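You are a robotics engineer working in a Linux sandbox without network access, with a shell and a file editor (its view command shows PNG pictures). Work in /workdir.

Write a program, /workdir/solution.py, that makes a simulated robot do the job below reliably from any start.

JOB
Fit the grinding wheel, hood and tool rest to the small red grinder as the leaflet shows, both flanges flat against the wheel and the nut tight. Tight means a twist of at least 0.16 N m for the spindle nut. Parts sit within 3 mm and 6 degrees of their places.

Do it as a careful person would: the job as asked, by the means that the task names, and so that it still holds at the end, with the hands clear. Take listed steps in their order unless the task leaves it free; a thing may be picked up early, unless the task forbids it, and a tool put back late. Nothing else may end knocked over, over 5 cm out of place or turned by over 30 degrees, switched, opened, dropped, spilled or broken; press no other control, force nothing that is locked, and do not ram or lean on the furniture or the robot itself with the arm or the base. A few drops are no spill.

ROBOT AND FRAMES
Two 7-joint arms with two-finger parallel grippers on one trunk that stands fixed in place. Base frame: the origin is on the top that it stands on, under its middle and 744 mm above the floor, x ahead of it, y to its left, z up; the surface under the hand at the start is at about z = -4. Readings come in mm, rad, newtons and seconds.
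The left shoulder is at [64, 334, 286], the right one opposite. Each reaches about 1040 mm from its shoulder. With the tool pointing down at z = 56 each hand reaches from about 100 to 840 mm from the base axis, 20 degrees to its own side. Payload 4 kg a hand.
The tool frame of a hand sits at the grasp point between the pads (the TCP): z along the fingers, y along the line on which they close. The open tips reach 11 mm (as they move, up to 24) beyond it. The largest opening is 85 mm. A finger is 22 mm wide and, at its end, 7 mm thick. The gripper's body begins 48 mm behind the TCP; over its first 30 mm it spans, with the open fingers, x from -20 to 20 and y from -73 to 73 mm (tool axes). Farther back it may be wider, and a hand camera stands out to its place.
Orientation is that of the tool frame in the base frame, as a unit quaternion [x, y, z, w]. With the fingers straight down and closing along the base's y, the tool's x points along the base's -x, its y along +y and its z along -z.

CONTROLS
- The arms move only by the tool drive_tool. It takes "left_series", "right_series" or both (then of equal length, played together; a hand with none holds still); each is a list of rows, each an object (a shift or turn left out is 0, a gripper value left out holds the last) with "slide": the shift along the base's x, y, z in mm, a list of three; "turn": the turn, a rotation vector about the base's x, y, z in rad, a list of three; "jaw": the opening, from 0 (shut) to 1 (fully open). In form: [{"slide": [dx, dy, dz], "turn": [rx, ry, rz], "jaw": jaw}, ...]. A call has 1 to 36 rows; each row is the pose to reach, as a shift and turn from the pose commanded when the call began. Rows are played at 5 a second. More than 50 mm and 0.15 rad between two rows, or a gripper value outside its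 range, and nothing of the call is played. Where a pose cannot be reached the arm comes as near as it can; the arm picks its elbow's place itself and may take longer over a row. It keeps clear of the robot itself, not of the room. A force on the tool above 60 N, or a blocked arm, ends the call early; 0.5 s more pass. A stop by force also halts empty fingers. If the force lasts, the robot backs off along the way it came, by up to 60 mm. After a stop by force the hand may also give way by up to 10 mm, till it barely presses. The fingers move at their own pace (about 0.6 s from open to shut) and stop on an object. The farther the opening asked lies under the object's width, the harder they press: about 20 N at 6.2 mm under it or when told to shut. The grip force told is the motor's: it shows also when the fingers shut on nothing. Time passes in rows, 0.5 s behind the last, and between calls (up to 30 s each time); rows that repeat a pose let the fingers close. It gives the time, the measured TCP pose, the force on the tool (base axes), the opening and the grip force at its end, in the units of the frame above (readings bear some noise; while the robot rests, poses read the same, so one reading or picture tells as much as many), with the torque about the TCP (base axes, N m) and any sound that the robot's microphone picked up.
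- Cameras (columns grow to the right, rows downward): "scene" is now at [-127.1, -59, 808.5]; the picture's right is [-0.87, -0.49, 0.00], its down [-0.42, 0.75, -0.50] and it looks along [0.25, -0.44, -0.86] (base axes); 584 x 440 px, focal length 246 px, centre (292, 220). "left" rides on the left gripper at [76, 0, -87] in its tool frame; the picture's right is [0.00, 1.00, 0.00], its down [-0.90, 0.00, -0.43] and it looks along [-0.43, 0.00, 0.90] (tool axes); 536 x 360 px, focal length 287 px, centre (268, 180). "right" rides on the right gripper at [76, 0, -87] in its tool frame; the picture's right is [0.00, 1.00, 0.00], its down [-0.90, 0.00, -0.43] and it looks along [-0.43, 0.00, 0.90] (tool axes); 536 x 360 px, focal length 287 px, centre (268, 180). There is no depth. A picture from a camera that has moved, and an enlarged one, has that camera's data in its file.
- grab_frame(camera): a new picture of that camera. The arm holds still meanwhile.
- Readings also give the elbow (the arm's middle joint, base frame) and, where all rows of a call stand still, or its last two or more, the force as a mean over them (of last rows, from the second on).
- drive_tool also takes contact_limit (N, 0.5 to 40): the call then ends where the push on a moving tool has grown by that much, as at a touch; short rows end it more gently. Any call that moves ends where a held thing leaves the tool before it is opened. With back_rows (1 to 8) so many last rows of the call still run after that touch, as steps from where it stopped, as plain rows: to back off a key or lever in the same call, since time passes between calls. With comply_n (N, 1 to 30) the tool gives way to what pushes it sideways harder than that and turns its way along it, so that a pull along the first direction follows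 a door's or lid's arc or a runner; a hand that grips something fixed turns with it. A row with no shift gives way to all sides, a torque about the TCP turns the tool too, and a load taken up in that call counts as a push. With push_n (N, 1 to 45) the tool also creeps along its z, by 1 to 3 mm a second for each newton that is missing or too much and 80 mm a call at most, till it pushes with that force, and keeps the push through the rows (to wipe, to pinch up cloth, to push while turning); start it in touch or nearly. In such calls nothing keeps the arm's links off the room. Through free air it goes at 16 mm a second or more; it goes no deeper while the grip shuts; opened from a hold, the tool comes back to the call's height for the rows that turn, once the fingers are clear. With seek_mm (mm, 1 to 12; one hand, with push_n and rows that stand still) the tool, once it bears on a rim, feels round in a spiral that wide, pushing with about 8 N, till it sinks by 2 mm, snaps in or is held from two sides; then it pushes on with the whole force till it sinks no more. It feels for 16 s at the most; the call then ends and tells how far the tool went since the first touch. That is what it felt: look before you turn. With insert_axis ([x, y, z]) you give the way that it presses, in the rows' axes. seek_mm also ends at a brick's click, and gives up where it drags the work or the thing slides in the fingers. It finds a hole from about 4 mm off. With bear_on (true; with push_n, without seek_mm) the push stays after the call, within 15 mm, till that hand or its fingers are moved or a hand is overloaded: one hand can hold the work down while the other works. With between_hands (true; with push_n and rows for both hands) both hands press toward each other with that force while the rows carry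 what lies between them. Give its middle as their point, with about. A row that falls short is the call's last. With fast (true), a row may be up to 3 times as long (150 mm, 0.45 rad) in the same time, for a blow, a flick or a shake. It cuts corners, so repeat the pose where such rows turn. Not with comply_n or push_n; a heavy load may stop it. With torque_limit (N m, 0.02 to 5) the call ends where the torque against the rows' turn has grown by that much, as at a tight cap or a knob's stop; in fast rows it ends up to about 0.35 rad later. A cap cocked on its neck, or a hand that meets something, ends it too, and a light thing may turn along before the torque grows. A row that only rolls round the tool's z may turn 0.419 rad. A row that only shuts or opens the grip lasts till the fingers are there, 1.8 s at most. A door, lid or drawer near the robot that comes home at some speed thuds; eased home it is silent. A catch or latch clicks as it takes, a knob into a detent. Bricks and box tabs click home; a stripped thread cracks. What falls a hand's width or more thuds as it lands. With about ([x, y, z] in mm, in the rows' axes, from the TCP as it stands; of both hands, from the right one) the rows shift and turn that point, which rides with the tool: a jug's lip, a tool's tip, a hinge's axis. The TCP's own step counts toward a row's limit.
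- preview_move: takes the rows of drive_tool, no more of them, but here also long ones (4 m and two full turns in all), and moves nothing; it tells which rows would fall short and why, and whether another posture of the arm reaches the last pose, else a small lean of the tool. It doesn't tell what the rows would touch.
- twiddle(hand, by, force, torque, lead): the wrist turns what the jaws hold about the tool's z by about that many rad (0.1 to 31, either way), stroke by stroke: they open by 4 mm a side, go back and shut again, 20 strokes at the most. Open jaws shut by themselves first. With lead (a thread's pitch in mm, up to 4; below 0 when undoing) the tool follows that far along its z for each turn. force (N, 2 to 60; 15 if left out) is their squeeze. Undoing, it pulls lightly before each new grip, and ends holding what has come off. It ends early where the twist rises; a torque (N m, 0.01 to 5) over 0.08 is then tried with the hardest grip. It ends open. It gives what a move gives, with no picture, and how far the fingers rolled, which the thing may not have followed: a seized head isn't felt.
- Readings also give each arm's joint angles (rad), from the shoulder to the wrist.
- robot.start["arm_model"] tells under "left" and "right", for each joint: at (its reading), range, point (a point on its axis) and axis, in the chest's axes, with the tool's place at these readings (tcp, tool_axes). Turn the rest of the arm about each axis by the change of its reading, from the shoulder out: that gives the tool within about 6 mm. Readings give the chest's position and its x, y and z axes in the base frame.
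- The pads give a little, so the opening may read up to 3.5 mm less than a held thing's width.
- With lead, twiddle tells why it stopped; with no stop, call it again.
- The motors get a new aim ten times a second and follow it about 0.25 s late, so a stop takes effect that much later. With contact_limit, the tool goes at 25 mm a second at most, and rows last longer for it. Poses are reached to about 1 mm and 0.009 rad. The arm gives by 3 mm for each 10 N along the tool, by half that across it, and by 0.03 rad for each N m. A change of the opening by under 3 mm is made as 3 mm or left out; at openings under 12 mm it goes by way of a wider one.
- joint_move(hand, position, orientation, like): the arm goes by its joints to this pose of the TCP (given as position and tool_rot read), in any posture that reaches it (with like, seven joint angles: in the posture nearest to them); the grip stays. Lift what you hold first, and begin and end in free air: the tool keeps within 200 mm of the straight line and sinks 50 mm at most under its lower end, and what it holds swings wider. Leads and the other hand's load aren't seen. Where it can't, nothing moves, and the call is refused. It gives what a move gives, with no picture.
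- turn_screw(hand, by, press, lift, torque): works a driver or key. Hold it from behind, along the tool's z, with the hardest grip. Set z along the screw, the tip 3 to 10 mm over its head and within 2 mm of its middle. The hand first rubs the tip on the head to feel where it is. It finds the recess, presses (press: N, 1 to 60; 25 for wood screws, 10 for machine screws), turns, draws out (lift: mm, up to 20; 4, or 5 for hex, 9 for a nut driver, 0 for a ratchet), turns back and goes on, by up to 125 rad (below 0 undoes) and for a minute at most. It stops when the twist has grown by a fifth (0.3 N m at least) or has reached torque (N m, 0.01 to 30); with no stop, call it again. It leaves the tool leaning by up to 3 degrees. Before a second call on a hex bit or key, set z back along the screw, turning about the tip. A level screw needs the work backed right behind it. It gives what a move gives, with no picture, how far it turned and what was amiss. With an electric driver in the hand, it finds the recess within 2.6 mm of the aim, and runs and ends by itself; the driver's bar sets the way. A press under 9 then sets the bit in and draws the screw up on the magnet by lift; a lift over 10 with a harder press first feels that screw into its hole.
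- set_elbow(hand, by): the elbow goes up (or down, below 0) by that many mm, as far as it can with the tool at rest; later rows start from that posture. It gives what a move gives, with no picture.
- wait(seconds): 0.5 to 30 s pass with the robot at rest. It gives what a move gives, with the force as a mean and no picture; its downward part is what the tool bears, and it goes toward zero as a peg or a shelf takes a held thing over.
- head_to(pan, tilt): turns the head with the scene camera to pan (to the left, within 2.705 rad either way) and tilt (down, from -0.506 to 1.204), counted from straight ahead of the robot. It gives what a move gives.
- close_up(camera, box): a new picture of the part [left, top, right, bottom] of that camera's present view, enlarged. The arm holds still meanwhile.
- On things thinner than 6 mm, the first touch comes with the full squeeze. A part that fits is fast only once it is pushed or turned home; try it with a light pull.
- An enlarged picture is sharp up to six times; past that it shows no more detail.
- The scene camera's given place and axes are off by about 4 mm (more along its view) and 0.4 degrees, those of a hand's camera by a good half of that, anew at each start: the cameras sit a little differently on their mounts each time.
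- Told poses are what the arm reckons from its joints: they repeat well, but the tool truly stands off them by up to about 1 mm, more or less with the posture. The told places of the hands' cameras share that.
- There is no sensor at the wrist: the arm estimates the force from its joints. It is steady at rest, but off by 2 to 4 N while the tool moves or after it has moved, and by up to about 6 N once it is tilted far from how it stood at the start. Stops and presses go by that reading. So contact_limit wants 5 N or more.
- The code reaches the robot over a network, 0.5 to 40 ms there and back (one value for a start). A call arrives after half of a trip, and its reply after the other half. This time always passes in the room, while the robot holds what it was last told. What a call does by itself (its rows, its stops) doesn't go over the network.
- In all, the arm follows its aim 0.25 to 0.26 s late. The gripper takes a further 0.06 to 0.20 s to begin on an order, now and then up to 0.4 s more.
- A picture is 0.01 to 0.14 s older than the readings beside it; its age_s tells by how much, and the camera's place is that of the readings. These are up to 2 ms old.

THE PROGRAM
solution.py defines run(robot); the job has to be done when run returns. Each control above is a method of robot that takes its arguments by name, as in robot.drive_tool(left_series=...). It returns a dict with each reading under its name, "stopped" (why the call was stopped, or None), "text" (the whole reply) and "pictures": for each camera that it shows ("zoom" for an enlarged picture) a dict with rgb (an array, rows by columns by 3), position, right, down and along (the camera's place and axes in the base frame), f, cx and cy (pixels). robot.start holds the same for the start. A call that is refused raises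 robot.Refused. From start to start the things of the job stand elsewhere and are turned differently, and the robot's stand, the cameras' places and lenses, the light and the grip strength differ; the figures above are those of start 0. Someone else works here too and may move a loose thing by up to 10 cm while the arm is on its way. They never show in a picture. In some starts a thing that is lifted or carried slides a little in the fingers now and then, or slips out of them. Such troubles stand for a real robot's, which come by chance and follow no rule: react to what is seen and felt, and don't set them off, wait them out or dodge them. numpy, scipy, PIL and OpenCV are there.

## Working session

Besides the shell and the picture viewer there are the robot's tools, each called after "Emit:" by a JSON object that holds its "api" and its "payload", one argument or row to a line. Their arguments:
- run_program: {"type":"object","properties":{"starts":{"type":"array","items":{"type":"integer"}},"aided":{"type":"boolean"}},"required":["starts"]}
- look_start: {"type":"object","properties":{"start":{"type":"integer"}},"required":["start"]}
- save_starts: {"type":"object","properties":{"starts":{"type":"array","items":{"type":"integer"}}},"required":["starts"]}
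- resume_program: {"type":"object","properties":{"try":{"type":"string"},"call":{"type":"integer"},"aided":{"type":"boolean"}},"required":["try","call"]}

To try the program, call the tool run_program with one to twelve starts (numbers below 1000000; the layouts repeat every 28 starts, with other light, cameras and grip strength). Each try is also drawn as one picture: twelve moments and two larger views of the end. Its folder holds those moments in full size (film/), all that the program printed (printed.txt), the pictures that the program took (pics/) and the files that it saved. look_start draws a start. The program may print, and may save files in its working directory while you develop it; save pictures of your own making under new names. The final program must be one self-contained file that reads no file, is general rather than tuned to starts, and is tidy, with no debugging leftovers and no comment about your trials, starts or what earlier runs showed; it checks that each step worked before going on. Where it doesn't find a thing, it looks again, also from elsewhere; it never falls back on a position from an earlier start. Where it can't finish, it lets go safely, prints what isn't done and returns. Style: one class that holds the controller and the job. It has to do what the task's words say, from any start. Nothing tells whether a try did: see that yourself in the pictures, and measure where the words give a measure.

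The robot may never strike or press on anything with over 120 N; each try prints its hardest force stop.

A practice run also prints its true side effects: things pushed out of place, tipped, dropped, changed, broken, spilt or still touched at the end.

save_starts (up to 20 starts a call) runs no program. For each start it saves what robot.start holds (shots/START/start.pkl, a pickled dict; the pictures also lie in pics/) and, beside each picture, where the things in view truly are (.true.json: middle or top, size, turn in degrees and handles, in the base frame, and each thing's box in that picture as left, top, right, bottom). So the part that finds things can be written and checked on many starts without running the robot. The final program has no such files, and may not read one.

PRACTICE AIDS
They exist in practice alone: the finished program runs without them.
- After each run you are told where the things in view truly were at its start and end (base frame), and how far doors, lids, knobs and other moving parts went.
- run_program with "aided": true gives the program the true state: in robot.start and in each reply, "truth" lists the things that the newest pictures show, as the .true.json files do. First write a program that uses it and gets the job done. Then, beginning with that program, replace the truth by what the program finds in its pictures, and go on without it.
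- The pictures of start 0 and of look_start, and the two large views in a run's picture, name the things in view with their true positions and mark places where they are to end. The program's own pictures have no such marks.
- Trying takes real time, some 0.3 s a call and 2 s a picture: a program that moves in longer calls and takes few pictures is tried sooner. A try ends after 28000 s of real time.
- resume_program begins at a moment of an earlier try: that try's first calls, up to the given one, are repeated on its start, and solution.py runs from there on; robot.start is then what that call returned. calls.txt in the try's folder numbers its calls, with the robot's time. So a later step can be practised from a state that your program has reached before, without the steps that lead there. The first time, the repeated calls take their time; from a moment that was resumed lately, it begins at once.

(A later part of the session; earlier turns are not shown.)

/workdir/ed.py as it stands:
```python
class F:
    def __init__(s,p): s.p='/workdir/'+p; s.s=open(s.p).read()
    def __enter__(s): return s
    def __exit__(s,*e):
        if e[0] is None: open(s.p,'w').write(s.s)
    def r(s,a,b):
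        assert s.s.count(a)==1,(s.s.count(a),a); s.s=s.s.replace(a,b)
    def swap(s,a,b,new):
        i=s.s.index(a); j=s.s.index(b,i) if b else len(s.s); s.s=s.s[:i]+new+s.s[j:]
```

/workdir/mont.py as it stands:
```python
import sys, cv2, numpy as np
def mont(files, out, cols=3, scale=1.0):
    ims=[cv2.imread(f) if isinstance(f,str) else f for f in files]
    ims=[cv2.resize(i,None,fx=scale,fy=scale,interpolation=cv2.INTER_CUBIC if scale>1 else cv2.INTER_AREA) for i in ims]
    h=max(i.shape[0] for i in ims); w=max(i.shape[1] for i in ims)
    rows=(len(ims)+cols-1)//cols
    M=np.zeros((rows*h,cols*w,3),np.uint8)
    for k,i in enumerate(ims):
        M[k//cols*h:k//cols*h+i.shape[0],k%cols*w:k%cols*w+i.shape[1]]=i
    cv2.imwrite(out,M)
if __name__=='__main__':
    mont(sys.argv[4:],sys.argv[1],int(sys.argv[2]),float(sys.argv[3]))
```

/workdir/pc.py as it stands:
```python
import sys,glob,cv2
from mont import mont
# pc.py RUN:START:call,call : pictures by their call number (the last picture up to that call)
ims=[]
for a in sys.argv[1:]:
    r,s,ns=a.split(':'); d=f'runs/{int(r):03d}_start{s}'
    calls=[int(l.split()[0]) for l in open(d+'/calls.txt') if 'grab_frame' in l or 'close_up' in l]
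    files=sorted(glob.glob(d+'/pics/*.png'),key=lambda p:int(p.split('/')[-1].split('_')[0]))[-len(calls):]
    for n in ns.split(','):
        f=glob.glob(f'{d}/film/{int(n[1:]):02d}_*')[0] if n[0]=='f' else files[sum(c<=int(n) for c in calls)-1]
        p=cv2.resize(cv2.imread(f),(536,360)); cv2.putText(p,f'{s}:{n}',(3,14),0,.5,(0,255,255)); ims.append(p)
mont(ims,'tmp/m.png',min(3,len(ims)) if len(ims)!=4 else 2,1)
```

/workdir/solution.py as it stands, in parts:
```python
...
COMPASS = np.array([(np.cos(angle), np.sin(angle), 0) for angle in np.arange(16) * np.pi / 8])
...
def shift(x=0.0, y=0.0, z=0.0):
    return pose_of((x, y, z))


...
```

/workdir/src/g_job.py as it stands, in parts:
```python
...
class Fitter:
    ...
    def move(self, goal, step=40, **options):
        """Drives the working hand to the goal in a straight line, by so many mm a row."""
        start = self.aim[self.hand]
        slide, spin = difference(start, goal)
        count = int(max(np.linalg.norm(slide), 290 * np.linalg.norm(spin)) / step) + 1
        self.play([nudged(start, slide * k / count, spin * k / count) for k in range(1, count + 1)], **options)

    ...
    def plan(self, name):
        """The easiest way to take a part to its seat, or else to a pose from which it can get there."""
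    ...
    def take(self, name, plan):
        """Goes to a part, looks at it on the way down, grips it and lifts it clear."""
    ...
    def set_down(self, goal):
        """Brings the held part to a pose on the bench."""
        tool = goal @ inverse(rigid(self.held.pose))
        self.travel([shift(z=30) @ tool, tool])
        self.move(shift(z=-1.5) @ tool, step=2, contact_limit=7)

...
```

```bash
cd /workdir && python - <<'E'
from ed import F
with F('src/g_job.py') as f:
    f.r("""        self.open_room, self.bare, self.blocked = np.zeros(len(COMPASS)), [], []
""","""        self.open_room, self.bare, self.blocked, self.regrasps = np.zeros(len(COMPASS)), [], [], []
""")
    f.r("""            costs = take.min(1, keepdims=True) + between + remaining
""","""            repeats = [2 * self.regrasps.count((name, way.width)) for way in ways]
            costs = take.min(1, keepdims=True) + between + remaining + repeats
""")
    f.r("""            if not plan.final:
                self.set_down(plan.goal)
""","""            if not plan.final:
                self.regrasps.append((name, plan.grasp.width))
                self.set_down(plan.goal)
""")
    f.r("self.move(shift(z=-1.5) @ tool, step=2, contact_limit=7)","self.move(shift(z=-4) @ tool, step=2, contact_limit=7)")
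E
awk 'length>120' src/*.py; cat mk.sh; ./mk.sh final; wc -l solution.py; python -m pyflakes solution.py 2>&1 | head; grep -n '#' solution.py | cut -c1-170; cp solution.py old/solution_065.py; cp -r src old/src_ctx12a
```

```text
#!/bin/bash
cd /workdir; if [ "$1" = final ]; then cat src/[a-z]_*.py > solution.py; else cat src/[a-z]_*.py hook.py $1 > solution.py; fi; python -m py_compile solution.py && (python -m pyflakes solution.py 2>/dev/null | head; wc -l solution.py)
1807 solution.py
1807 solution.py
python3.13: No module named pyflakes
21:# ---------------------------------------------------------------- poses
96:# ---------------------------------------------------------------- edge models
97:# A model is made of pieces: "edge" rows are points with their tangents, "flank" rows lie on
98:# a surface round the x axis, "paint" rows are points whose colour differs from the bench's by
99:# one of the tints, a "solid" is a convex body that hides things and stands in the way, and
100:# "corner" rows bound the solids.
212:# ---------------------------------------------------------------- the kit, at its nominal size
213:# The grinder's frame has its origin in the spindle's shoulder, x out along the spindle and z up.
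214:# Every part's frame lies parallel to it once the part is fitted.
302:# A part: its model, where it sits on the grinder, how wide it is between the fingers, and for those
303:# that go on the spindle their radius, their faces and their pocket (middle, half length, half width, top).
333:# ---------------------------------------------------------------- pictures
613:# ---------------------------------------------------------------- the robot
720:# ---------------------------------------------------------------- ways to hold the parts
721:# A pinch is the pose of the finger tips, with z back along the fingers, the width between them and a cost.
785:    if name == "hood":  # its shell would hide the peg from a camera on that side
835:# ---------------------------------------------------------------- the job
855:MISHAPS = (Trouble, ValueError)  # the latter comes from pictures that nothing can be made of
878:    # ------------------------------------------------------------ moving
905:            steps = [(slide.round(1), spin.round(3)) for slide, spin in steps]  # the robot takes them no finer
979:            self.call("set_elbow", hand=self.hand, by=400)  # an elbow left to one side winds the shoulder up
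1024:    # ------------------------------------------------------------ keeping clear
1077:    # ------------------------------------------------------------ looking
1238:        if name == "tool rest" and upright(best[2]):  # it cannot stand with a slight lean
1348:    # ------------------------------------------------------------ planning
1427:    # ------------------------------------------------------------ taking and leaving a part
1528:    # ------------------------------------------------------------ fitting a part
1658:    # ------------------------------------------------------------ tightening the nut
1727:    # ------------------------------------------------------------ the whole job
1785:                if str(trouble) in troubles:  # what goes wrong twice is tried from another side
1800:            self.fit_part("hood")  # it sits loose, and may have been touched since
```

Emit:
{"api": "run_program", "payload": {
  "starts": [200,201,202,203,204,205,206,207,208,209,210,211]
}}

```text
start 200: the program ran to its end; ended at 810 s after 562 calls; force stops 0; side effects: none; picture: runs/065_start200/film.png
truly, at the start (base frame, mm): spacer collar middle [168.0, 2.0, 22.0], turned 28.0 degrees; wheel flange middle [189.0, -37.0, 34.0], turned -152.0 degrees; reducing bush middle [212.0, -80.0, 20.0], turned 28.0 degrees; grinding wheel middle [284.0, -215.0, 74.0], turned 28.0 degrees; wheel flange middle [237.0, -127.0, 34.0], turned 28.0 degrees; tool rest middle [310.0, 497.0, 30.0], turned -51.0 degrees; wheel hood middle [359.0, 450.0, 74.0], turned -89.0 degrees; spindle nut middle [258.0, -165.0, 27.0], turned 28.0 degrees; peg holder middle [423.0, 394.0, 17.0], turned -89.0 degrees; leaflet middle [527.0, 67.0, 142.0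], turned -81.0 degrees
truly, at the end (base frame, mm): spacer collar middle [288.0, 141.0, 102.0], turned 1.0 degrees; grinding wheel middle [288.0, 116.0, 101.0], turned 1.0 degrees; wheel flange middle [288.0, 102.0, 102.0], turned 1.0 degrees; tool rest middle [205.0, 114.0, 76.0], turned -89.0 degrees; wheel hood middle [309.0, 116.0, 110.0], turned -89.0 degrees; spindle nut middle [289.0, 90.0, 103.0], turned -179.0 degrees; leaflet middle [531.0, 68.0, 142.0], turned -80.0 degrees; wheel rack middle [229.0, -111.0, 16.0], turned -62.0 degrees; peg holder middle [422.0, 394.0, 17.0], turned -89.0 degrees
the wheel has slipped

start 201: the program ran to its end; ended at 758 s after 520 calls; force stops 0; side effects: none; picture: runs/065_start201/film.png
truly, at the start (base frame, mm): wheel flange middle [121.0, -780.0, 29.0], turned -167.0 degrees; grinding wheel middle [165.0, -966.0, 66.0], turned 13.0 degrees; wheel flange middle [143.0, -874.0, 29.0], turned 13.0 degrees; tool rest middle [227.0, -299.0, 25.0], turned -89.0 degrees; wheel hood middle [358.0, -194.0, 66.0], turned -81.0 degrees; spindle nut middle [153.0, -914.0, 22.0], turned 13.0 degrees; burnt clutch shoe middle [375.0, -69.0, 6.0], turned -80.0 degrees; leaflet middle [498.0, -657.0, 122.0], turned -108.0 degrees; burnt clutch shoe middle [371.0, 6.0, 6.0], turned -87.0 degrees; relined clutch shoe middle [368.0, 79.0, 6.0], turned -100.0 degrees; peg holder middle [425.0, -238.0, 13.0], turned -81.0 degrees
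truly, at the end (base frame, mm): spacer collar middle [299.0, -588.0, 93.0], turned 3.0 degrees; wheel flange middle [299.0, -600.0, 93.0], turned -177.0 degrees; grinding wheel middle [300.0, -612.0, 92.0], turned 3.0 degrees; tool rest middle [221.0, -617.0, 69.0], turned -87.0 degrees; wheel hood middle [320.0, -612.0, 100.0], turned -87.0 degrees; spindle nut middle [301.0, -636.0, 93.0], turned -177.0 degrees; leaflet middle [498.0, -657.0, 122.0], turned -108.0 degrees; wheel rack middle [139.0, -858.0, 12.0], turned -77.0 degrees

start 202: the program ran to its end; ended at 774 s after 534 calls; force stops 0; side effects: none; picture: runs/065_start202/film.png
truly, at the start (base frame, mm): spacer collar middle [83.0, -710.0, 11.0], turned 19.0 degrees; wheel flange middle [96.0, -747.0, 23.0], turned -161.0 degrees; grinding wheel middle [156.0, -920.0, 58.0], turned 19.0 degrees; wheel flange middle [126.0, -835.0, 23.0], turned 19.0 degrees; tool rest middle [334.0, -313.0, 19.0], turned -164.0 degrees; wheel hood middle [182.0, -250.0, 58.0], turned -73.0 degrees; spindle nut middle [139.0, -872.0, 16.0], turned 19.0 degrees; burnt clutch shoe middle [365.0, -79.0, 1.0], turned 99.0 degrees; burnt clutch shoe middle [362.0, -2.0, 1.0], turned -88.0 degrees; relined clutch shoe middle [360.0, 72.0, 1.0], turned -101.0 degrees; leaflet middle [510.0, -690.0, 122.0], turned -85.0 degrees; leaflet middle [551.0, 242.0, 122.0], turned -88.0 degrees; knurled nut middle [366.0, 144.0, -2.0], turned -88.0 degrees; relined clutch shoe middle [220.0, -84.0, 1.0], turned -92.0 degrees; peg holder middle [251.0, -282.0, 7.0], turned -73.0 degrees; relined clutch shoe middle [217.0, -9.0, 1.0], turned -83.0 degrees
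truly, at the end (base frame, mm): spacer collar middle [281.0, -591.0, 84.0], turned 2.0 degrees; grinding wheel middle [282.0, -614.0, 83.0], turned 2.0 degrees; tool rest middle [207.0, -617.0, 60.0], turned -88.0 degrees; wheel hood middle [301.0, -613.0, 90.0], turned -88.0 degrees; spindle nut middle [283.0, -637.0, 84.0], turned -178.0 degrees; leaflet middle [510.0, -690.0, 122.0], turned -85.0 degrees; wheel rack middle [121.0, -819.0, 6.0], turned -71.0 degrees; peg holder middle [251.0, -282.0, 7.0], turned -73.0 degrees

start 203: the program ran to its end; ended at 768 s after 519 calls; force stops 0; side effects: none; picture: runs/065_start203/film.png
truly, at the start (base frame, mm): wheel flange middle [198.0, -36.0, 32.0], turned -162.0 degrees; grinding wheel middle [256.0, -216.0, 69.0], turned 18.0 degrees; wheel flange middle [227.0, -127.0, 32.0], turned 18.0 degrees; tool rest middle [242.0, 381.0, 28.0], turned -167.0 degrees; wheel hood middle [305.0, 496.0, 68.0], turned -71.0 degrees; spindle nut middle [240.0, -166.0, 25.0], turned 18.0 degrees; leaflet middle [518.0, 66.0, 134.0], turned -87.0 degrees; peg holder middle [378.0, 466.0, 16.0], turned -71.0 degrees; wheel rack middle [222.0, -111.0, 15.0], turned -72.0 degrees; burnt clutch shoe middle [341.0, 633.0, 9.0], turned -83.0 degrees
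truly, at the end (base frame, mm): spacer collar middle [241.0, 119.0, 95.0], turned -179.0 degrees; grinding wheel middle [241.0, 96.0, 94.0], turned 1.0 degrees; tool rest middle [163.0, 95.0, 71.0], turned -92.0 degrees; wheel hood middle [261.0, 95.0, 102.0], turned -90.0 degrees; spindle nut middle [241.0, 72.0, 95.0], turned 0.0 degrees; leaflet middle [518.0, 66.0, 134.0], turned -87.0 degrees; wheel rack middle [222.0, -111.0, 15.0], turned -72.0 degrees

start 204: the program ran to its end; ended at 904 s after 584 calls; force stops 0; side effects: none; picture: runs/065_start204/film.png
truly, at the start (base frame, mm): spacer collar middle [278.0, -171.0, 12.0], turned -20.0 degrees; wheel flange middle [264.0, -210.0, 24.0], turned 160.0 degrees; reducing bush middle [248.0, -253.0, 10.0], turned -20.0 degrees; grinding wheel middle [199.0, -390.0, 61.0], turned -20.0 degrees; wheel flange middle [231.0, -301.0, 24.0], turned -20.0 degrees; tool rest middle [282.0, 304.0, 30.0], turned 147.0 degrees; wheel hood middle [256.0, 397.0, 61.0], turned -131.0 degrees; spindle nut middle [217.0, -340.0, 17.0], turned -20.0 degrees; wheel rack middle [237.0, -285.0, 7.0], turned -110.0 degrees; leaflet middle [520.0, 21.0, 121.0], turned -87.0 degrees
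truly, at the end (base frame, mm): spacer collar middle [218.0, 28.0, 88.0], turned 175.0 degrees; grinding wheel middle [216.0, 4.0, 87.0], turned -5.0 degrees; tool rest middle [138.0, 11.0, 64.0], turned -95.0 degrees; wheel hood middle [236.0, 3.0, 95.0], turned -95.0 degrees; spindle nut middle [214.0, -20.0, 88.0], turned 175.0 degrees; leaflet middle [520.0, 21.0, 121.0], turned -87.0 degrees; wheel rack middle [236.0, -285.0, 7.0], turned -110.0 degrees; peg holder middle [266.0, 318.0, 8.0], turned -131.0 degrees
joint_move was refused: it found no way there; nothing moved
the collar is not where it should be

start 205: the program ran to its end; ended at 955 s after 677 calls; force stops 0; side effects: none; picture: runs/065_start205/film.png
truly, at the start (base frame, mm): wheel flange middle [189.0, -35.0, 27.0], turned 152.0 degrees; grinding wheel middle [103.0, -200.0, 63.0], turned -28.0 degrees; tool rest middle [566.0, 298.0, 23.0], turned 112.0 degrees; wheel hood middle [499.0, 482.0, 63.0], turned -159.0 degrees; spindle nut middle [127.0, -154.0, 20.0], turned -28.0 degrees; leaflet middle [547.0, 23.0, 118.0], turned -122.0 degrees; peg holder middle [471.0, 409.0, 11.0], turned -159.0 degrees; relined clutch shoe middle [595.0, 548.0, 5.0], turned -135.0 degrees; burnt clutch shoe middle [705.0, 454.0, 6.0], turned -124.0 degrees; relined clutch shoe middle [643.0, 605.0, 5.0], turned -126.0 degrees
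truly, at the end (base frame, mm): spacer collar middle [292.0, 135.0, 89.0], turned -41.0 degrees; grinding wheel middle [277.0, 117.0, 88.0], turned 139.0 degrees; wheel flange middle [268.0, 107.0, 89.0], turned -41.0 degrees; tool rest middle [218.0, 167.0, 65.0], turned -131.0 degrees; wheel hood middle [291.0, 104.0, 96.0], turned -131.0 degrees; spindle nut middle [261.0, 99.0, 90.0], turned 139.0 degrees; leaflet middle [547.0, 23.0, 118.0], turned -122.0 degrees; wheel rack middle [153.0, -104.0, 10.0], turned -118.0 degrees; peg holder middle [471.0, 409.0, 11.0], turned -159.0 degrees
the fingers do not get round the wheel

start 206: the program ran to its end; ended at 831 s after 533 calls; force stops 0; side effects: none; picture: runs/065_start206/film.png
truly, at the start (base frame, mm): spacer collar middle [311.0, -619.0, 19.0], turned -31.0 degrees; wheel flange middle [290.0, -654.0, 31.0], turned 149.0 degrees; reducing bush middle [267.0, -693.0, 17.0], turned -31.0 degrees; grinding wheel middle [195.0, -816.0, 67.0], turned -31.0 degrees; wheel flange middle [242.0, -736.0, 31.0], turned -31.0 degrees; tool rest middle [188.0, -97.0, 36.0], turned -151.0 degrees; wheel hood middle [180.0, -33.0, 67.0], turned -109.0 degrees; spindle nut middle [221.0, -771.0, 24.0], turned -31.0 degrees; burnt clutch shoe middle [363.0, 90.0, 8.0], turned -87.0 degrees; peg holder middle [218.0, -102.0, 15.0], turned -109.0 degrees; wheel rack middle [250.0, -722.0, 14.0], turned -121.0 degrees; relined clutch shoe middle [219.0, 98.0, 8.0], turned -98.0 degrees; burnt clutch shoe middle [369.0, 165.0, 8.0], turned -94.0 degrees
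truly, at the end (base frame, mm): spacer collar middle [226.0, -415.0, 93.0], turned 176.0 degrees; wheel flange middle [225.0, -426.0, 94.0], turned -5.0 degrees; grinding wheel middle [224.0, -439.0, 93.0], turned -5.0 degrees; tool rest middle [147.0, -434.0, 70.0], turned -94.0 degrees; wheel hood middle [244.0, -439.0, 100.0], turned -94.0 degrees; spindle nut middle [223.0, -462.0, 94.0], turned -4.0 degrees; leaflet middle [496.0, -389.0, 121.0], turned -95.0 degrees; peg holder middle [218.0, -102.0, 15.0], turned -109.0 degrees; wheel rack middle [250.0, -722.0, 14.0], turned -120.0 degrees

start 207: the program ran to its end; ended at 737 s after 512 calls; force stops 0; side effects: none; picture: runs/065_start207/film.png
truly, at the start (base frame, mm): spacer collar middle [236.0, -33.0, 12.0], turned -9.0 degrees; wheel flange middle [230.0, -74.0, 24.0], turned 171.0 degrees; reducing bush middle [223.0, -119.0, 11.0], turned -9.0 degrees; grinding wheel middle [201.0, -262.0, 61.0], turned -9.0 degrees; wheel flange middle [215.0, -169.0, 24.0], turned -9.0 degrees; tool rest middle [326.0, 397.0, 20.0], turned -29.0 degrees; wheel hood middle [184.0, 452.0, 61.0], turned -125.0 degrees; spindle nut middle [209.0, -209.0, 18.0], turned -9.0 degrees; leaflet middle [539.0, 83.0, 129.0], turned -93.0 degrees; peg holder middle [202.0, 375.0, 8.0], turned -125.0 degrees; burnt clutch shoe middle [401.0, 570.0, 2.0], turned -87.0 degrees
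truly, at the end (base frame, mm): spacer collar middle [261.0, 65.0, 88.0], turned 176.0 degrees; grinding wheel middle [259.0, 41.0, 87.0], turned -4.0 degrees; wheel flange middle [258.0, 29.0, 88.0], turned -4.0 degrees; tool rest middle [180.0, 46.0, 64.0], turned -94.0 degrees; wheel hood middle [279.0, 39.0, 95.0], turned -94.0 degrees; spindle nut middle [257.0, 17.0, 88.0], turned -4.0 degrees; leaflet middle [539.0, 83.0, 129.0], turned -93.0 degrees; wheel rack middle [218.0, -152.0, 7.0], turned -99.0 degrees; peg holder middle [202.0, 375.0, 8.0], turned -125.0 degrees

start 208: the program ran to its end; ended at 1810 s after 1140 calls; force stops 0; side effects: none; picture: runs/065_start208/film.png
truly, at the start (base frame, mm): spacer collar middle [265.0, 46.0, 20.0], turned -24.0 degrees; wheel flange middle [248.0, 9.0, 32.0], turned 156.0 degrees; grinding wheel middle [170.0, -163.0, 69.0], turned -24.0 degrees; tool rest middle [313.0, 488.0, 38.0], turned -124.0 degrees; spindle nut middle [192.0, -115.0, 25.0], turned -24.0 degrees; leaflet middle [498.0, 151.0, 130.0], turned -93.0 degrees; peg holder middle [269.0, 505.0, 16.0], turned -51.0 degrees; burnt clutch shoe middle [291.0, 682.0, 10.0], turned -82.0 degrees; wheel rack middle [216.0, -63.0, 15.0], turned -114.0 degrees; burnt clutch shoe middle [289.0, 757.0, 10.0], turned -89.0 degrees
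truly, at the end (base frame, mm): spacer collar middle [199.0, 167.0, 95.0], turned 1.0 degrees; grinding wheel middle [200.0, 143.0, 94.0], turned 1.0 degrees; wheel flange middle [200.0, 130.0, 95.0], turned 1.0 degrees; tool rest middle [122.0, 141.0, 71.0], turned -89.0 degrees; wheel hood middle [220.0, 143.0, 102.0], turned -89.0 degrees; spindle nut middle [201.0, 119.0, 96.0], turned 1.0 degrees; leaflet middle [498.0, 151.0, 130.0], turned -93.0 degrees; wheel rack middle [216.0, -63.0, 15.0], turned -114.0 degrees
the nut has slipped
the fingers do not get round the nut
the nut does not go to its seat
the nut has slipped
the nut has slipped
the nut has slipped
the nut has slipped
the nut has slipped
the nut has slipped
the nut has slipped
the nut is not where it should be
the nut has slipped
the nut has slipped
the nut has slipped
the nut is not where it should be
the nut is not where it should be
the nut has slipped
the nut is the wrong way round in the fingers

start 209: the program ran to its end; ended at 926 s after 642 calls; force stops 0; side effects: none; picture: runs/065_start209/film.png
truly, at the start (base frame, mm): spacer collar middle [191.0, -4.0, 15.0], turned 11.0 degrees; wheel flange middle [199.0, -44.0, 27.0], turned -169.0 degrees; reducing bush middle [208.0, -89.0, 13.0], turned 11.0 degrees; grinding wheel middle [237.0, -232.0, 64.0], turned 11.0 degrees; wheel flange middle [218.0, -139.0, 27.0], turned 11.0 degrees; tool rest middle [377.0, 493.0, 23.0], turned -101.0 degrees; wheel hood middle [149.0, 570.0, 64.0], turned -95.0 degrees; spindle nut middle [226.0, -180.0, 20.0], turned 11.0 degrees; leaflet middle [541.0, 115.0, 123.0], turned -90.0 degrees; wheel rack middle [215.0, -122.0, 10.0], turned -79.0 degrees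; peg holder middle [204.0, 512.0, 11.0], turned -95.0 degrees; burnt clutch shoe middle [295.0, 678.0, 4.0], turned -77.0 degrees
truly, at the end (base frame, mm): spacer collar middle [245.0, 156.0, 91.0], turned 6.0 degrees; grinding wheel middle [247.0, 132.0, 90.0], turned 6.0 degrees; wheel flange middle [248.0, 119.0, 91.0], turned 6.0 degrees; tool rest middle [168.0, 123.0, 66.0], turned -84.0 degrees; wheel hood middle [267.0, 134.0, 98.0], turned -84.0 degrees; spindle nut middle [250.0, 107.0, 91.0], turned -174.0 degrees; leaflet middle [541.0, 115.0, 123.0], turned -90.0 degrees; wheel rack middle [215.0, -122.0, 10.0], turned -79.0 degrees
the nut has slipped
the nut has slipped

start 210: the program ran to its end; ended at 890 s after 595 calls; force stops 0; side effects: none; picture: runs/065_start210/film.png
truly, at the start (base frame, mm): spacer collar middle [248.0, -303.0, 20.0], turned 15.0 degrees; wheel flange middle [259.0, -344.0, 32.0], turned -165.0 degrees; reducing bush middle [271.0, -389.0, 18.0], turned 15.0 degrees; grinding wheel middle [311.0, -533.0, 71.0], turned 15.0 degrees; wheel flange middle [285.0, -440.0, 32.0], turned 15.0 degrees; tool rest middle [342.0, 131.0, 28.0], turned 16.0 degrees; wheel hood middle [120.0, 192.0, 70.0], turned -67.0 degrees; spindle nut middle [296.0, -480.0, 25.0], turned 15.0 degrees; leaflet middle [510.0, -137.0, 139.0], turned -82.0 degrees; wheel rack middle [281.0, -423.0, 15.0], turned -75.0 degrees
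truly, at the end (base frame, mm): spacer collar middle [212.0, -155.0, 98.0], turned 1.0 degrees; wheel flange middle [213.0, -167.0, 98.0], turned -179.0 degrees; grinding wheel middle [213.0, -180.0, 97.0], turned 1.0 degrees; tool rest middle [132.0, -181.0, 73.0], turned -89.0 degrees; wheel hood middle [234.0, -179.0, 105.0], turned -89.0 degrees; spindle nut middle [213.0, -204.0, 98.0], turned -179.0 degrees; leaflet middle [510.0, -137.0, 139.0], turned -82.0 degrees; wheel rack middle [281.0, -423.0, 15.0], turned -75.0 degrees; peg holder middle [198.0, 166.0, 16.0], turned -67.0 degrees

start 211: the program ran to its end; ended at 775 s after 514 calls; force stops 0; side effects: none; picture: runs/065_start211/film.png
truly, at the start (base frame, mm): wheel flange middle [90.0, -667.0, 25.0], turned 146.0 degrees; grinding wheel middle [-15.0, -824.0, 62.0], turned -34.0 degrees; wheel flange middle [37.0, -746.0, 25.0], turned -34.0 degrees; tool rest middle [397.0, -311.0, 21.0], turned -119.0 degrees; wheel hood middle [152.0, -121.0, 62.0], turned -84.0 degrees; spindle nut middle [14.0, -780.0, 19.0], turned -34.0 degrees; leaflet middle [465.0, -688.0, 128.0], turned -88.0 degrees; burnt clutch shoe middle [325.0, 37.0, 10.0], turned -4.0 degrees; burnt clutch shoe middle [319.0, -36.0, 4.0], turned -87.0 degrees; leaflet middle [541.0, 259.0, 128.0], turned -94.0 degrees; relined clutch shoe middle [331.0, 112.0, 3.0], turned -107.0 degrees; knurled nut middle [346.0, 183.0, -1.0], turned -94.0 degrees
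truly, at the end (base frame, mm): spacer collar middle [176.0, -540.0, 89.0], turned -4.0 degrees; grinding wheel middle [175.0, -564.0, 88.0], turned -4.0 degrees; tool rest middle [97.0, -558.0, 65.0], turned -94.0 degrees; wheel hood middle [194.0, -565.0, 96.0], turned -94.0 degrees; spindle nut middle [173.0, -587.0, 89.0], turned 176.0 degrees; leaflet middle [465.0, -688.0, 128.0], turned -88.0 degrees; wheel rack middle [46.0, -732.0, 9.0], turned -124.0 degrees
```

View /workdir/runs/065_start208/film.png

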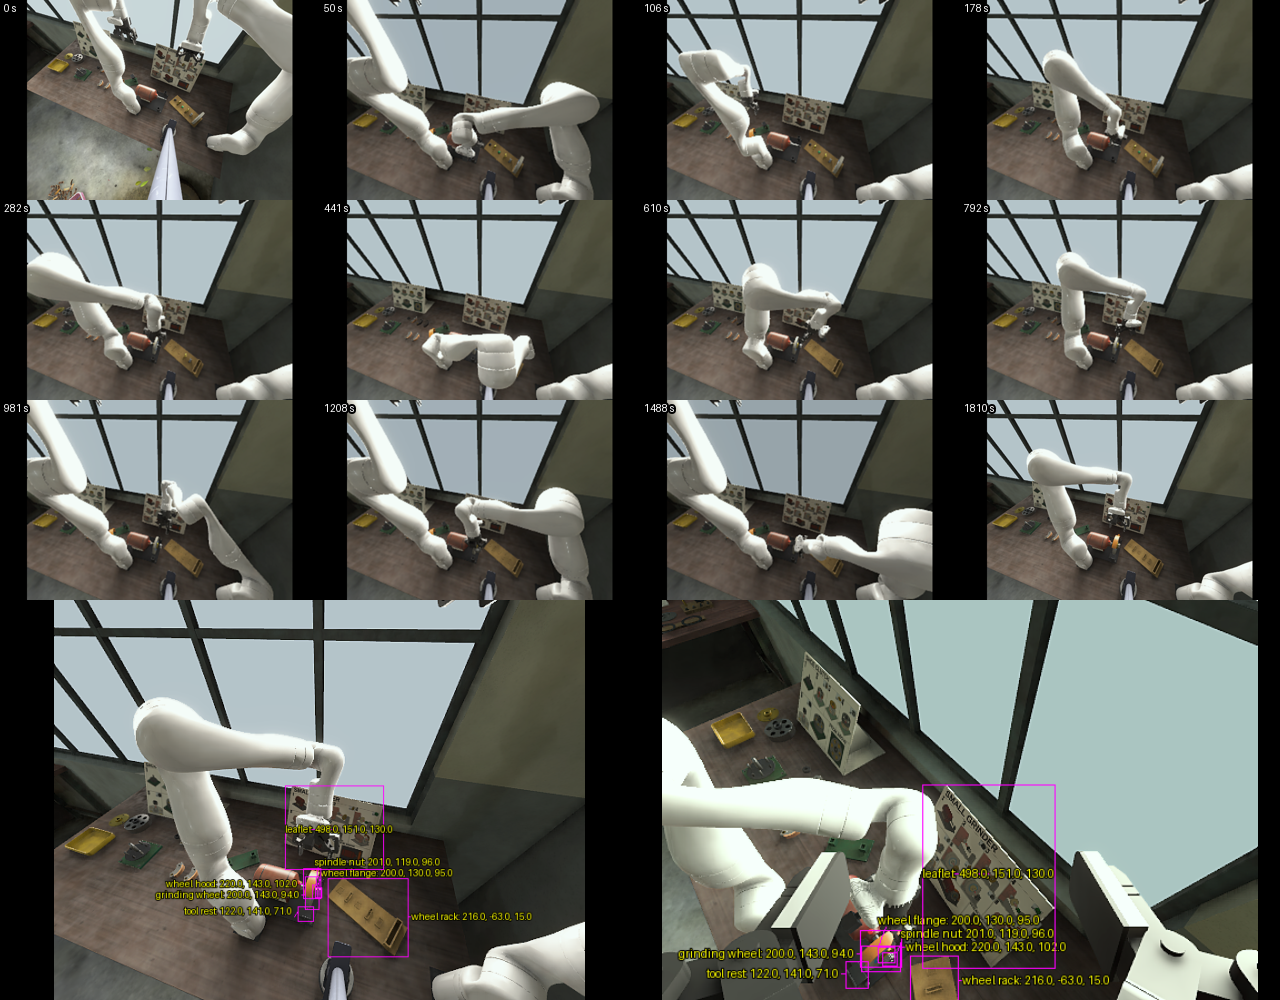

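```bash
cd /workdir; ls runs/065_start208; sed -n 325,420p runs/065_start208/calls.txt | cut -c1-170
```

```text
calls.txt
film
film.png
pics
printed.txt
solution.py
325 469.8 s drive_tool
326 470.9 s drive_tool
327 476.8 s drive_tool
328 477.9 s drive_tool
329 478.9 s drive_tool
330 484.8 s drive_tool
331 485.9 s drive_tool
332 486.8 s drive_tool
333 492.8 s drive_tool
334 493.9 s drive_tool
335 494.8 s drive_tool
336 500.7 s drive_tool
337 502.0 s drive_tool
338 502.1 s grab_frame
339 502.1 s close_up
340 503.8 s drive_tool
341 505.8 s drive_tool
342 506.9 s drive_tool
343 511.9 s drive_tool
344 513.4 s drive_tool
345 514.5 s drive_tool
346 519.4 s drive_tool
347 520.5 s drive_tool
348 521.3 s drive_tool
349 527.3 s drive_tool
350 528.4 s drive_tool
351 529.1 s drive_tool
352 535.1 s drive_tool
353 536.0 s drive_tool
354 536.8 s drive_tool
355 542.8 s drive_tool
356 544.1 s drive_tool
357 545.3 s drive_tool
358 546.0 s drive_tool
359 546.9 s drive_tool
360 548.4 s drive_tool
361 549.4 s drive_tool
362 550.4 s set_elbow
363 554.2 s drive_tool
364 555.0 s drive_tool
365 555.0 s grab_frame
366 556.8 s close_up
367 558.0 s close_up
368 559.2 s close_up
369 560.4 s close_up
370 561.8 s close_up
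371 563.0 s close_up
372 565.1 s drive_tool
373 567.0 s set_elbow
374 570.9 s drive_tool
375 571.6 s drive_tool
376 571.6 s grab_frame
377 571.7 s close_up
378 575.3 s drive_tool
379 576.2 s set_elbow
380 577.3 s drive_tool
381 578.0 s drive_tool
382 578.0 s close_up
383 579.7 s drive_tool
384 579.8 s close_up
385 580.5 s drive_tool
386 582.9 s drive_tool
387 584.3 s drive_tool
388 585.7 s drive_tool
389 586.4 s drive_tool
390 587.3 s drive_tool
391 588.8 s drive_tool
392 589.8 s drive_tool
393 590.6 s set_elbow
394 593.3 s drive_tool
395 594.0 s drive_tool
396 594.0 s grab_frame
397 595.7 s close_up
398 596.9 s close_up
399 598.1 s close_up
400 599.4 s close_up
401 600.6 s close_up
402 602.7 s drive_tool
403 604.0 s set_elbow
404 606.3 s drive_tool
405 607.0 s drive_tool
406 607.0 s grab_frame
407 607.1 s close_up
408 610.5 s drive_tool
409 611.3 s set_elbow
410 617.4 s drive_tool
411 618.1 s drive_tool
412 618.1 s close_up
413 619.8 s drive_tool
414 619.9 s close_up
415 620.6 s drive_tool
416 623.0 s drive_tool
417 624.1 s drive_tool
418 625.5 s drive_tool
419 626.2 s drive_tool
420 627.1 s drive_tool
```

```bash
cd /workdir && awk '{printf "%s%s ", $1, substr($4,1,1)} NR%40==0{print ""}' runs/065_start208/calls.txt | sed -n 6,24p; python pc.py 65:208:246,270,280,298,300,306,320,338,376,384,406,414
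```

```text
201d 202c 203d 204c 205d 206d 207d 208d 209d 210s 211d 212d 213g 214c 215d 216d 217d 218d 219d 220d 221d 222c 223d 224s 225d 226d 227c 228d 229c 230d 231d 232d 233d 234d 235s 236d 237d 238d 239d 240d 
241s 242d 243d 244g 245c 246c 247c 248c 249c 250d 251s 252d 253d 254g 255c 256d 257s 258d 259d 260c 261d 262c 263d 264d 265d 266d 267d 268d 269s 270d 271d 272g 273c 274c 275c 276c 277c 278d 279s 280d 
281d 282g 283c 284d 285s 286d 287d 288c 289d 290c 291d 292d 293d 294d 295d 296s 297d 298d 299d 300g 301c 302d 303d 304d 305d 306d 307d 308d 309d 310d 311d 312d 313d 314d 315d 316d 317d 318d 319g 320c 
321d 322d 323d 324d 325d 326d 327d 328d 329d 330d 331d 332d 333d 334d 335d 336d 337d 338g 339c 340d 341d 342d 343d 344d 345d 346d 347d 348d 349d 350d 351d 352d 353d 354d 355d 356d 357d 358d 359d 360d 
361d 362s 363d 364d 365g 366c 367c 368c 369c 370c 371c 372d 373s 374d 375d 376g 377c 378d 379s 380d 381d 382c 383d 384c 385d 386d 387d 388d 389d 390d 391d 392d 393s 394d 395d 396g 397c 398c 399c 400c 
401c 402d 403s 404d 405d 406g 407c 408d 409s 410d 411d 412c 413d 414c 415d 416d 417d 418d 419d 420d 421d 422d 423s 424d 425d 426g 427c 428c 429c 430c 431c 432c 433d 434s 435d 436d 437g 438c 439d 440s 
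441d 442j 443d 444c 445d 446c 447d 448d 449d 450d 451d 452d 453d 454d 455s 456d 457d 458g 459c 460c 461c 462c 463c 464c 465d 466s 467d 468d 469g 470c 471d 472s 473d 474d 475c 476d 477c 478d 479d 480d 
481d 482d 483d 484d 485d 486s 487d 488d 489g 490c 491c 492c 493c 494c 495c 496d 497s 498d 499d 500g 501c 502d 503s 504d 505d 506c 507d 508c 509d 510d 511d 512d 513d 514d 515d 516d 517s 518d 519d 520g 
521c 522c 523c 524c 525c 526c 527d 528s 529d 530d 531g 532c 533d 534s 535d 536d 537g 538c 539d 540s 541d 542d 543j 544j 545d 546s 547d 548d 549c 550d 551c 552d 553d 554d 555d 556d 557d 558d 559d 560s 
561d 562d 563g 564c 565c 566c 567c 568c 569c 570d 571s 572d 573d 574g 575c 576d 577s 578d 579d 580g 581c 582d 583s 584d 585d 586d 587c 588d 589d 590d 591d 592s 593d 594d 595g 596c 597c 598c 599c 600c 
601c 602d 603s 604d 605d 606g 607c 608d 609s 610d 611d 612d 613d 614d 615c 616d 617c 618d 619d 620d 621d 622d 623d 624d 625d 626s 627d 628d 629g 630c 631c 632c 633c 634c 635c 636d 637s 638d 639d 640g 
641c 642d 643s 644d 645d 646d 647c 648d 649c 650d 651d 652d 653d 654d 655d 656d 657d 658d 659s 660d 661d 662g 663c 664c 665c 666c 667c 668c 669d 670s 671d 672d 673g 674c 675d 676s 677d 678d 679g 680c 
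681d 682s 683d 684d 685g 686c 687c 688c 689c 690c 691c 692d 693s 694d 695d 696g 697c 698d 699s 700d 701d 702c 703d 704d 705d 706d 707s 708d 709d 710g 711c 712c 713c 714c 715c 716c 717d 718s 719d 720d 
721g 722c 723d 724s 725d 726d 727d 728c 729d 730d 731d 732d 733s 734d 735d 736g 737c 738c 739c 740c 741c 742c 743d 744s 745d 746d 747g 748c 749d 750s 751d 752d 753c 754d 755c 756d 757d 758d 759d 760d 
761d 762d 763d 764s 765d 766d 767g 768c 769c 770c 771c 772c 773c 774d 775s 776d 777d 778g 779c 780d 781s 782d 783d 784c 785d 786c 787d 788d 789d 790d 791d 792s 793d 794d 795g 796c 797d 798s 799d 800d 
801d 802d 803d 804d 805d 806d 807d 808s 809d 810d 811g 812c 813c 814c 815c 816d 817s 818d 819d 820g 821c 822d 823s 824d 825d 826c 827d 828c 829d 830d 831d 832d 833d 834s 835d 836d 837d 838d 839g 840c 
841d 842d 843d 844d 845d 846d 847d 848d 849d 850d 851d 852d 853d 854d 855s 856d 857j 858d 859g 860d 861c 862d 863d 864d 865d 866d 867d 868d 869d 870d 871d 872d 873d 874c 875d 876d 877d 878d 879d 880d 
881d 882d 883d 884d 885d 886d 887c 888d 889d 890d 891d 892d 893d 894d 895d 896d 897d 898d 899d 900c 901d 902d 903d 904d 905d 906d 907d 908d 909d 910d 911d 912d 913c 914d 915d 916d 917d 918d 919d 920d 
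921d 922d 923d 924d 925d 926c 927d 928d 929d 930d 931d 932d 933d 934d 935d 936d 937d 938d 939c 940d 941d 942d 943d 944d 945d 946d 947d 948d 949d 950d 951d 952c 953d 954d 955d 956d 957d 958d 959d 960d 
```

View /workdir/tmp/m.png

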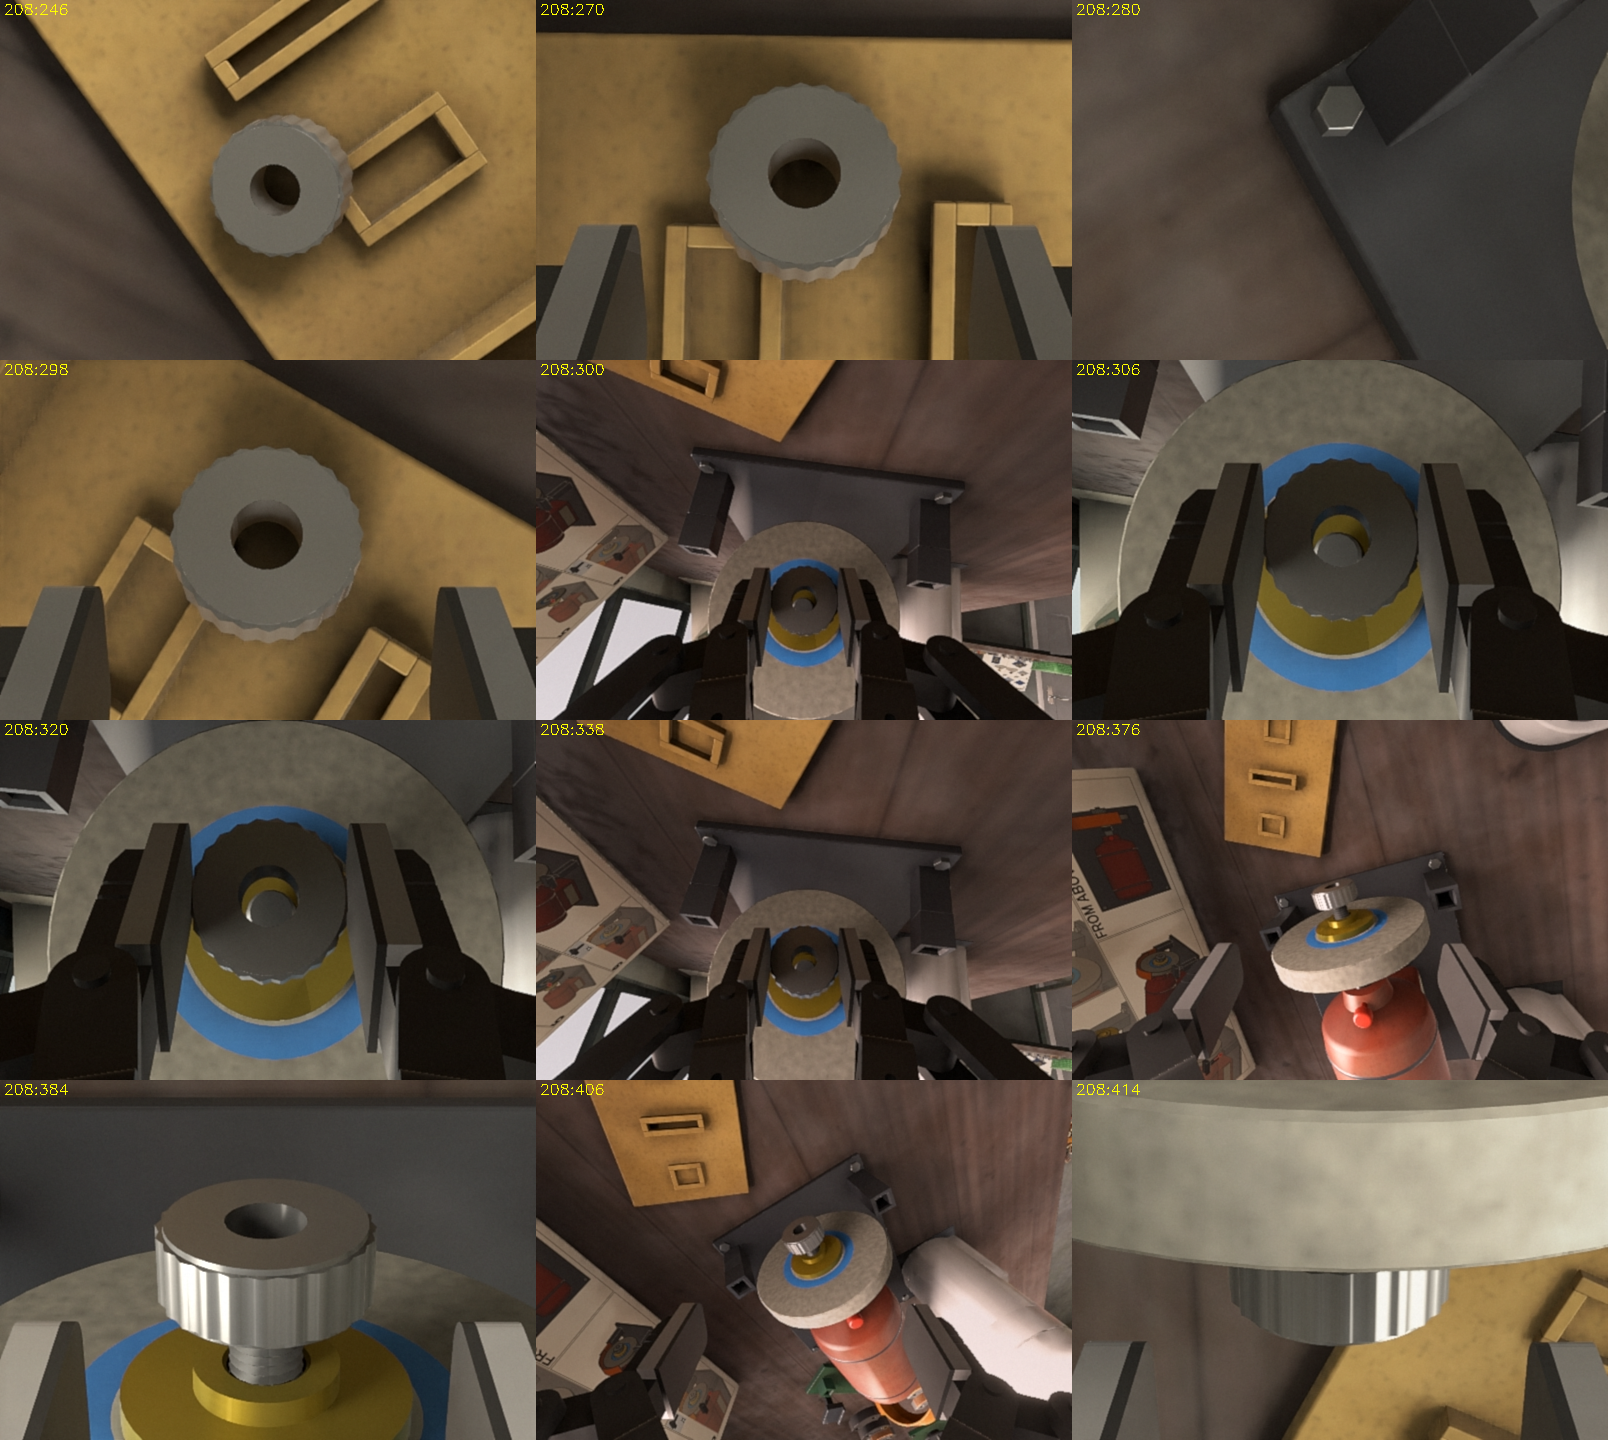

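```bash
cd /workdir && grep -n 'SPINDLE_END\|THREAD_START' src/*.py | cut -c1-170; sed -n '/^# A part: its model/,$p' src/c_kit.py; cat dev.py rv.py | head -60; python pc.py 65:208:377,382,446,477,508,551,587,617,649,680,702,755,786,796,828,840
```

```text
src/c_kit.py:5:SPINDLE_HEIGHT, SPINDLE_RADIUS, THREAD_START, SPINDLE_END = 100.0, 6.35, 64.5, 67.3
src/c_kit.py:12:    pieces += drum(48, SPINDLE_RADIUS, THREAD_START, SPINDLE_RADIUS)
src/c_kit.py:13:    pieces += cone(THREAD_START, 5, SPINDLE_END, 5, 1) + ring(SPINDLE_END, 5, 1) + disc(-12, 0, 9.5, 2)
src/g_job.py:454:            views.append(self.enlarge(views[-1], carry(pose, [(-30, 0, 0), (SPINDLE_END, 0, 0)]), 30))
src/g_job.py:522:        return seat, seat[:3, 0], (SPINDLE_END - part.faces[0] - part.seat[0]) * self.size
src/g_job.py:529:        return x < SPINDLE_END + 1 and np.hypot(y, z) < 8
src/g_job.py:537:        end = shift(*(THREAD_START - PARTS[name].seat[0]) * self.size * way)
src/g_job.py:818:        outside = self.things["grinder"][1] @ shift(x=SPINDLE_END - 12)
# A part: its model, where it sits on the grinder, how wide it is between the fingers, and for those
# that go on the spindle their radius, their faces and their pocket (middle, half length, half width, top).
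Part = collections.namedtuple("Part", "model seat width radius faces pocket", defaults=[None] * 3)
PARTS = {
    "collar": Part(COLLAR, (6.75, 0, 0), 23, 11.5, (-6.75, 6.75), (-124.3, 11.3, 14, 13.8)),
    "inner flange": Part(flange_model(-1), (21, 0, 0), 48, 24, (-7.5, 2.5), (-79.9, 7, 24, 19)),
    "bush": Part(BUSH, (31.3, 0, 0), 19.6, 9.8, (-7.8, 7.8), (-35, 12.1, 12.6, 13.1)),
    "wheel": Part(WHEEL, (31.5, 0, 0), 16, 62.5, (-8, 8), (115.5, 12.5, 53, 32)),
    "outer flange": Part(flange_model(1), (42.5, 0, 0), 48, 24, (-2.5, 7.5), (15.2, 7, 24, 19)),
    "nut": Part(NUT, (57, 0, 0), 34, 17, (-6.5, 6.5), (60.5, 11.1, 18.1, 15.7)),
    "hood": Part(hood_model(), (SOCKET_X, 0, 0), 32),
    "tool rest": Part(rest_model(), (SOCKET_X, -SOCKET_Y - 0.5, -1.5), 48),
}
STACK = [name for name, part in PARTS.items() if part.pocket]


def rack_model():
    pieces = box((-150, -55, 0), (150, 55, BOARD), 8)
    pieces += paint("yellow", np.linspace(-135, 135, 6), (-42, 42), [BOARD])
    for x, half_x, half_y, top in (PARTS[name].pocket for name in STACK):
        pieces += oblong(x, 0, top, half_x, half_y, 6) + block((x - half_x, -half_y, 0), (x + half_x, half_y, top))
    return model_of(pieces)


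def in_rack(name):
    return shift(PARTS[name].pocket[0], 0, BOARD + PARTS[name].radius)


RACK = rack_model()


import glob,pickle,cv2,numpy as np
from mont import mont
from scipy.spatial.transform import Rotation as Rot
np.set_printoptions(suppress=True,precision=2,linewidth=160)
def load(pat):
    out=[]
    for f in sorted(glob.glob(pat)):
        P=pickle.load(open(f,'rb')); P['rgb']=cv2.imdecode(P.pop('png'),1); P['file']=f
        c=P['cam']
        if c!='scene':
            P['tp']=np.array(P['state'][c+'_position']); P['tR']=Rot.from_quat(P['state'][c+'_tool_rot']).as_matrix(); P['w']=P['state'][c+'_gripper_width']
        out.append(P)
    return out
def bgr(P,g=1.0): return np.ascontiguousarray((255*(P['rgb'][:,:,::-1]/255.)**g).astype(np.uint8))
def _ray(P,uv):
    d=P['along']+((uv[0]-P['cx'])*P['right']+(uv[1]-P['cy'])*P['down'])/P['f']; return d/np.linalg.norm(d)
def tri(*obs):
    A=np.zeros((3,3)); b=np.zeros(3)
    for P,uv in obs:
        d=_ray(P,uv); M=np.eye(3)-np.outer(d,d); A+=M; b+=M@P['position']
    return np.linalg.solve(A,b)
def onplane(P,uv,X,n):
    d=_ray(P,uv); n=np.array(n,float); return P['position']+d*((np.array(X)-P['position'])@n)/(d@n)
def loadpic(f):
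    import json
    P={k:np.array(v) if isinstance(v,list) else v for k,v in json.load(open(f+'.json')).items()}
    P['rgb']=cv2.imread(f+'.png')[:,:,::-1].copy(); return P
import os
for _f in sorted(glob.glob('/workdir/src/[a-g]_*.py')): exec(compile(open(_f).read(),_f,'exec'))
def overlay(view,items,k=1.5,g=.8):
    im=cv2.resize(bgr(view,g),None,fx=k,fy=k,interpolation=cv2.INTER_CUBIC)
    for model,pose in items:
        f=probe(view,model,pose,.5)
        if not f: continue
        ok=(f['weights']*(np.abs(f['offsets'])<max(1,.25*f['zoom']))).max(1)
        for p,o in zip(f['pixels'],ok):
            cv2.circle(im,tuple(((p*k-.5)*16).astype(int)),18,(0,255,0) if o>.4 else (255,0,255),-1,cv2.LINE_AA,4)
    return im
import inspect,re
from scipy.spatial import cKDTree
def _same(view,model,pose,pts):
    allp=outline(dict(model,solid=[]),carry(inverse(pose),view['camera'][:3,3]))[0]
    d,i=cKDTree(allp).query(pts)
    return np.where((d<.02)[:,None],allp[i],pts)
_s=open('/workdir/src/d_vision.py').read(); _s=_s[_s.index('def fit('):_s.index('def support(')]
_s=_s.replace('def fit(','def fitd(').replace('carry(pose, found["points"])','carry(pose,_same(view,_,pose,found["points"]))')
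exec(_s)
# rebuild views of an old run
import pickle,glob,re,functools
from dev import *
_MODELS = dict({n: p.model for n, p in PARTS.items()}, G=GRINDER, R=RACK, H=HOLDER, B=BENCH, T=TRUNK, C=COLUMN, L=LEAFLET)
@functools.lru_cache(None)
def load(d):
    st,rec=pickle.load(open(d+'/rec.pkl','rb'))
    files=sorted(glob.glob(d+'/pics/*.png'),key=lambda p:int(p.split('/')[-1].split('_')[0]))
    calls=[i+1 for i,c in enumerate(rec) if c[2].get('pictures')]
    u=pickle.Unpickler(open(d+'/state_collar.pkl','rb')); u.persistent_load=_MODELS.get
    return rec,dict(zip(calls,files[-len(calls):])),u.load()[1]
def view_at(d,n):
    rec,files,S=load(d); c,k,R=rec[n-1]; p=dict(list(R['pictures'].values())[0]); p['rgb']=cv2.imread(files[n])[:,:,::-1]; cam=k['camera']
```

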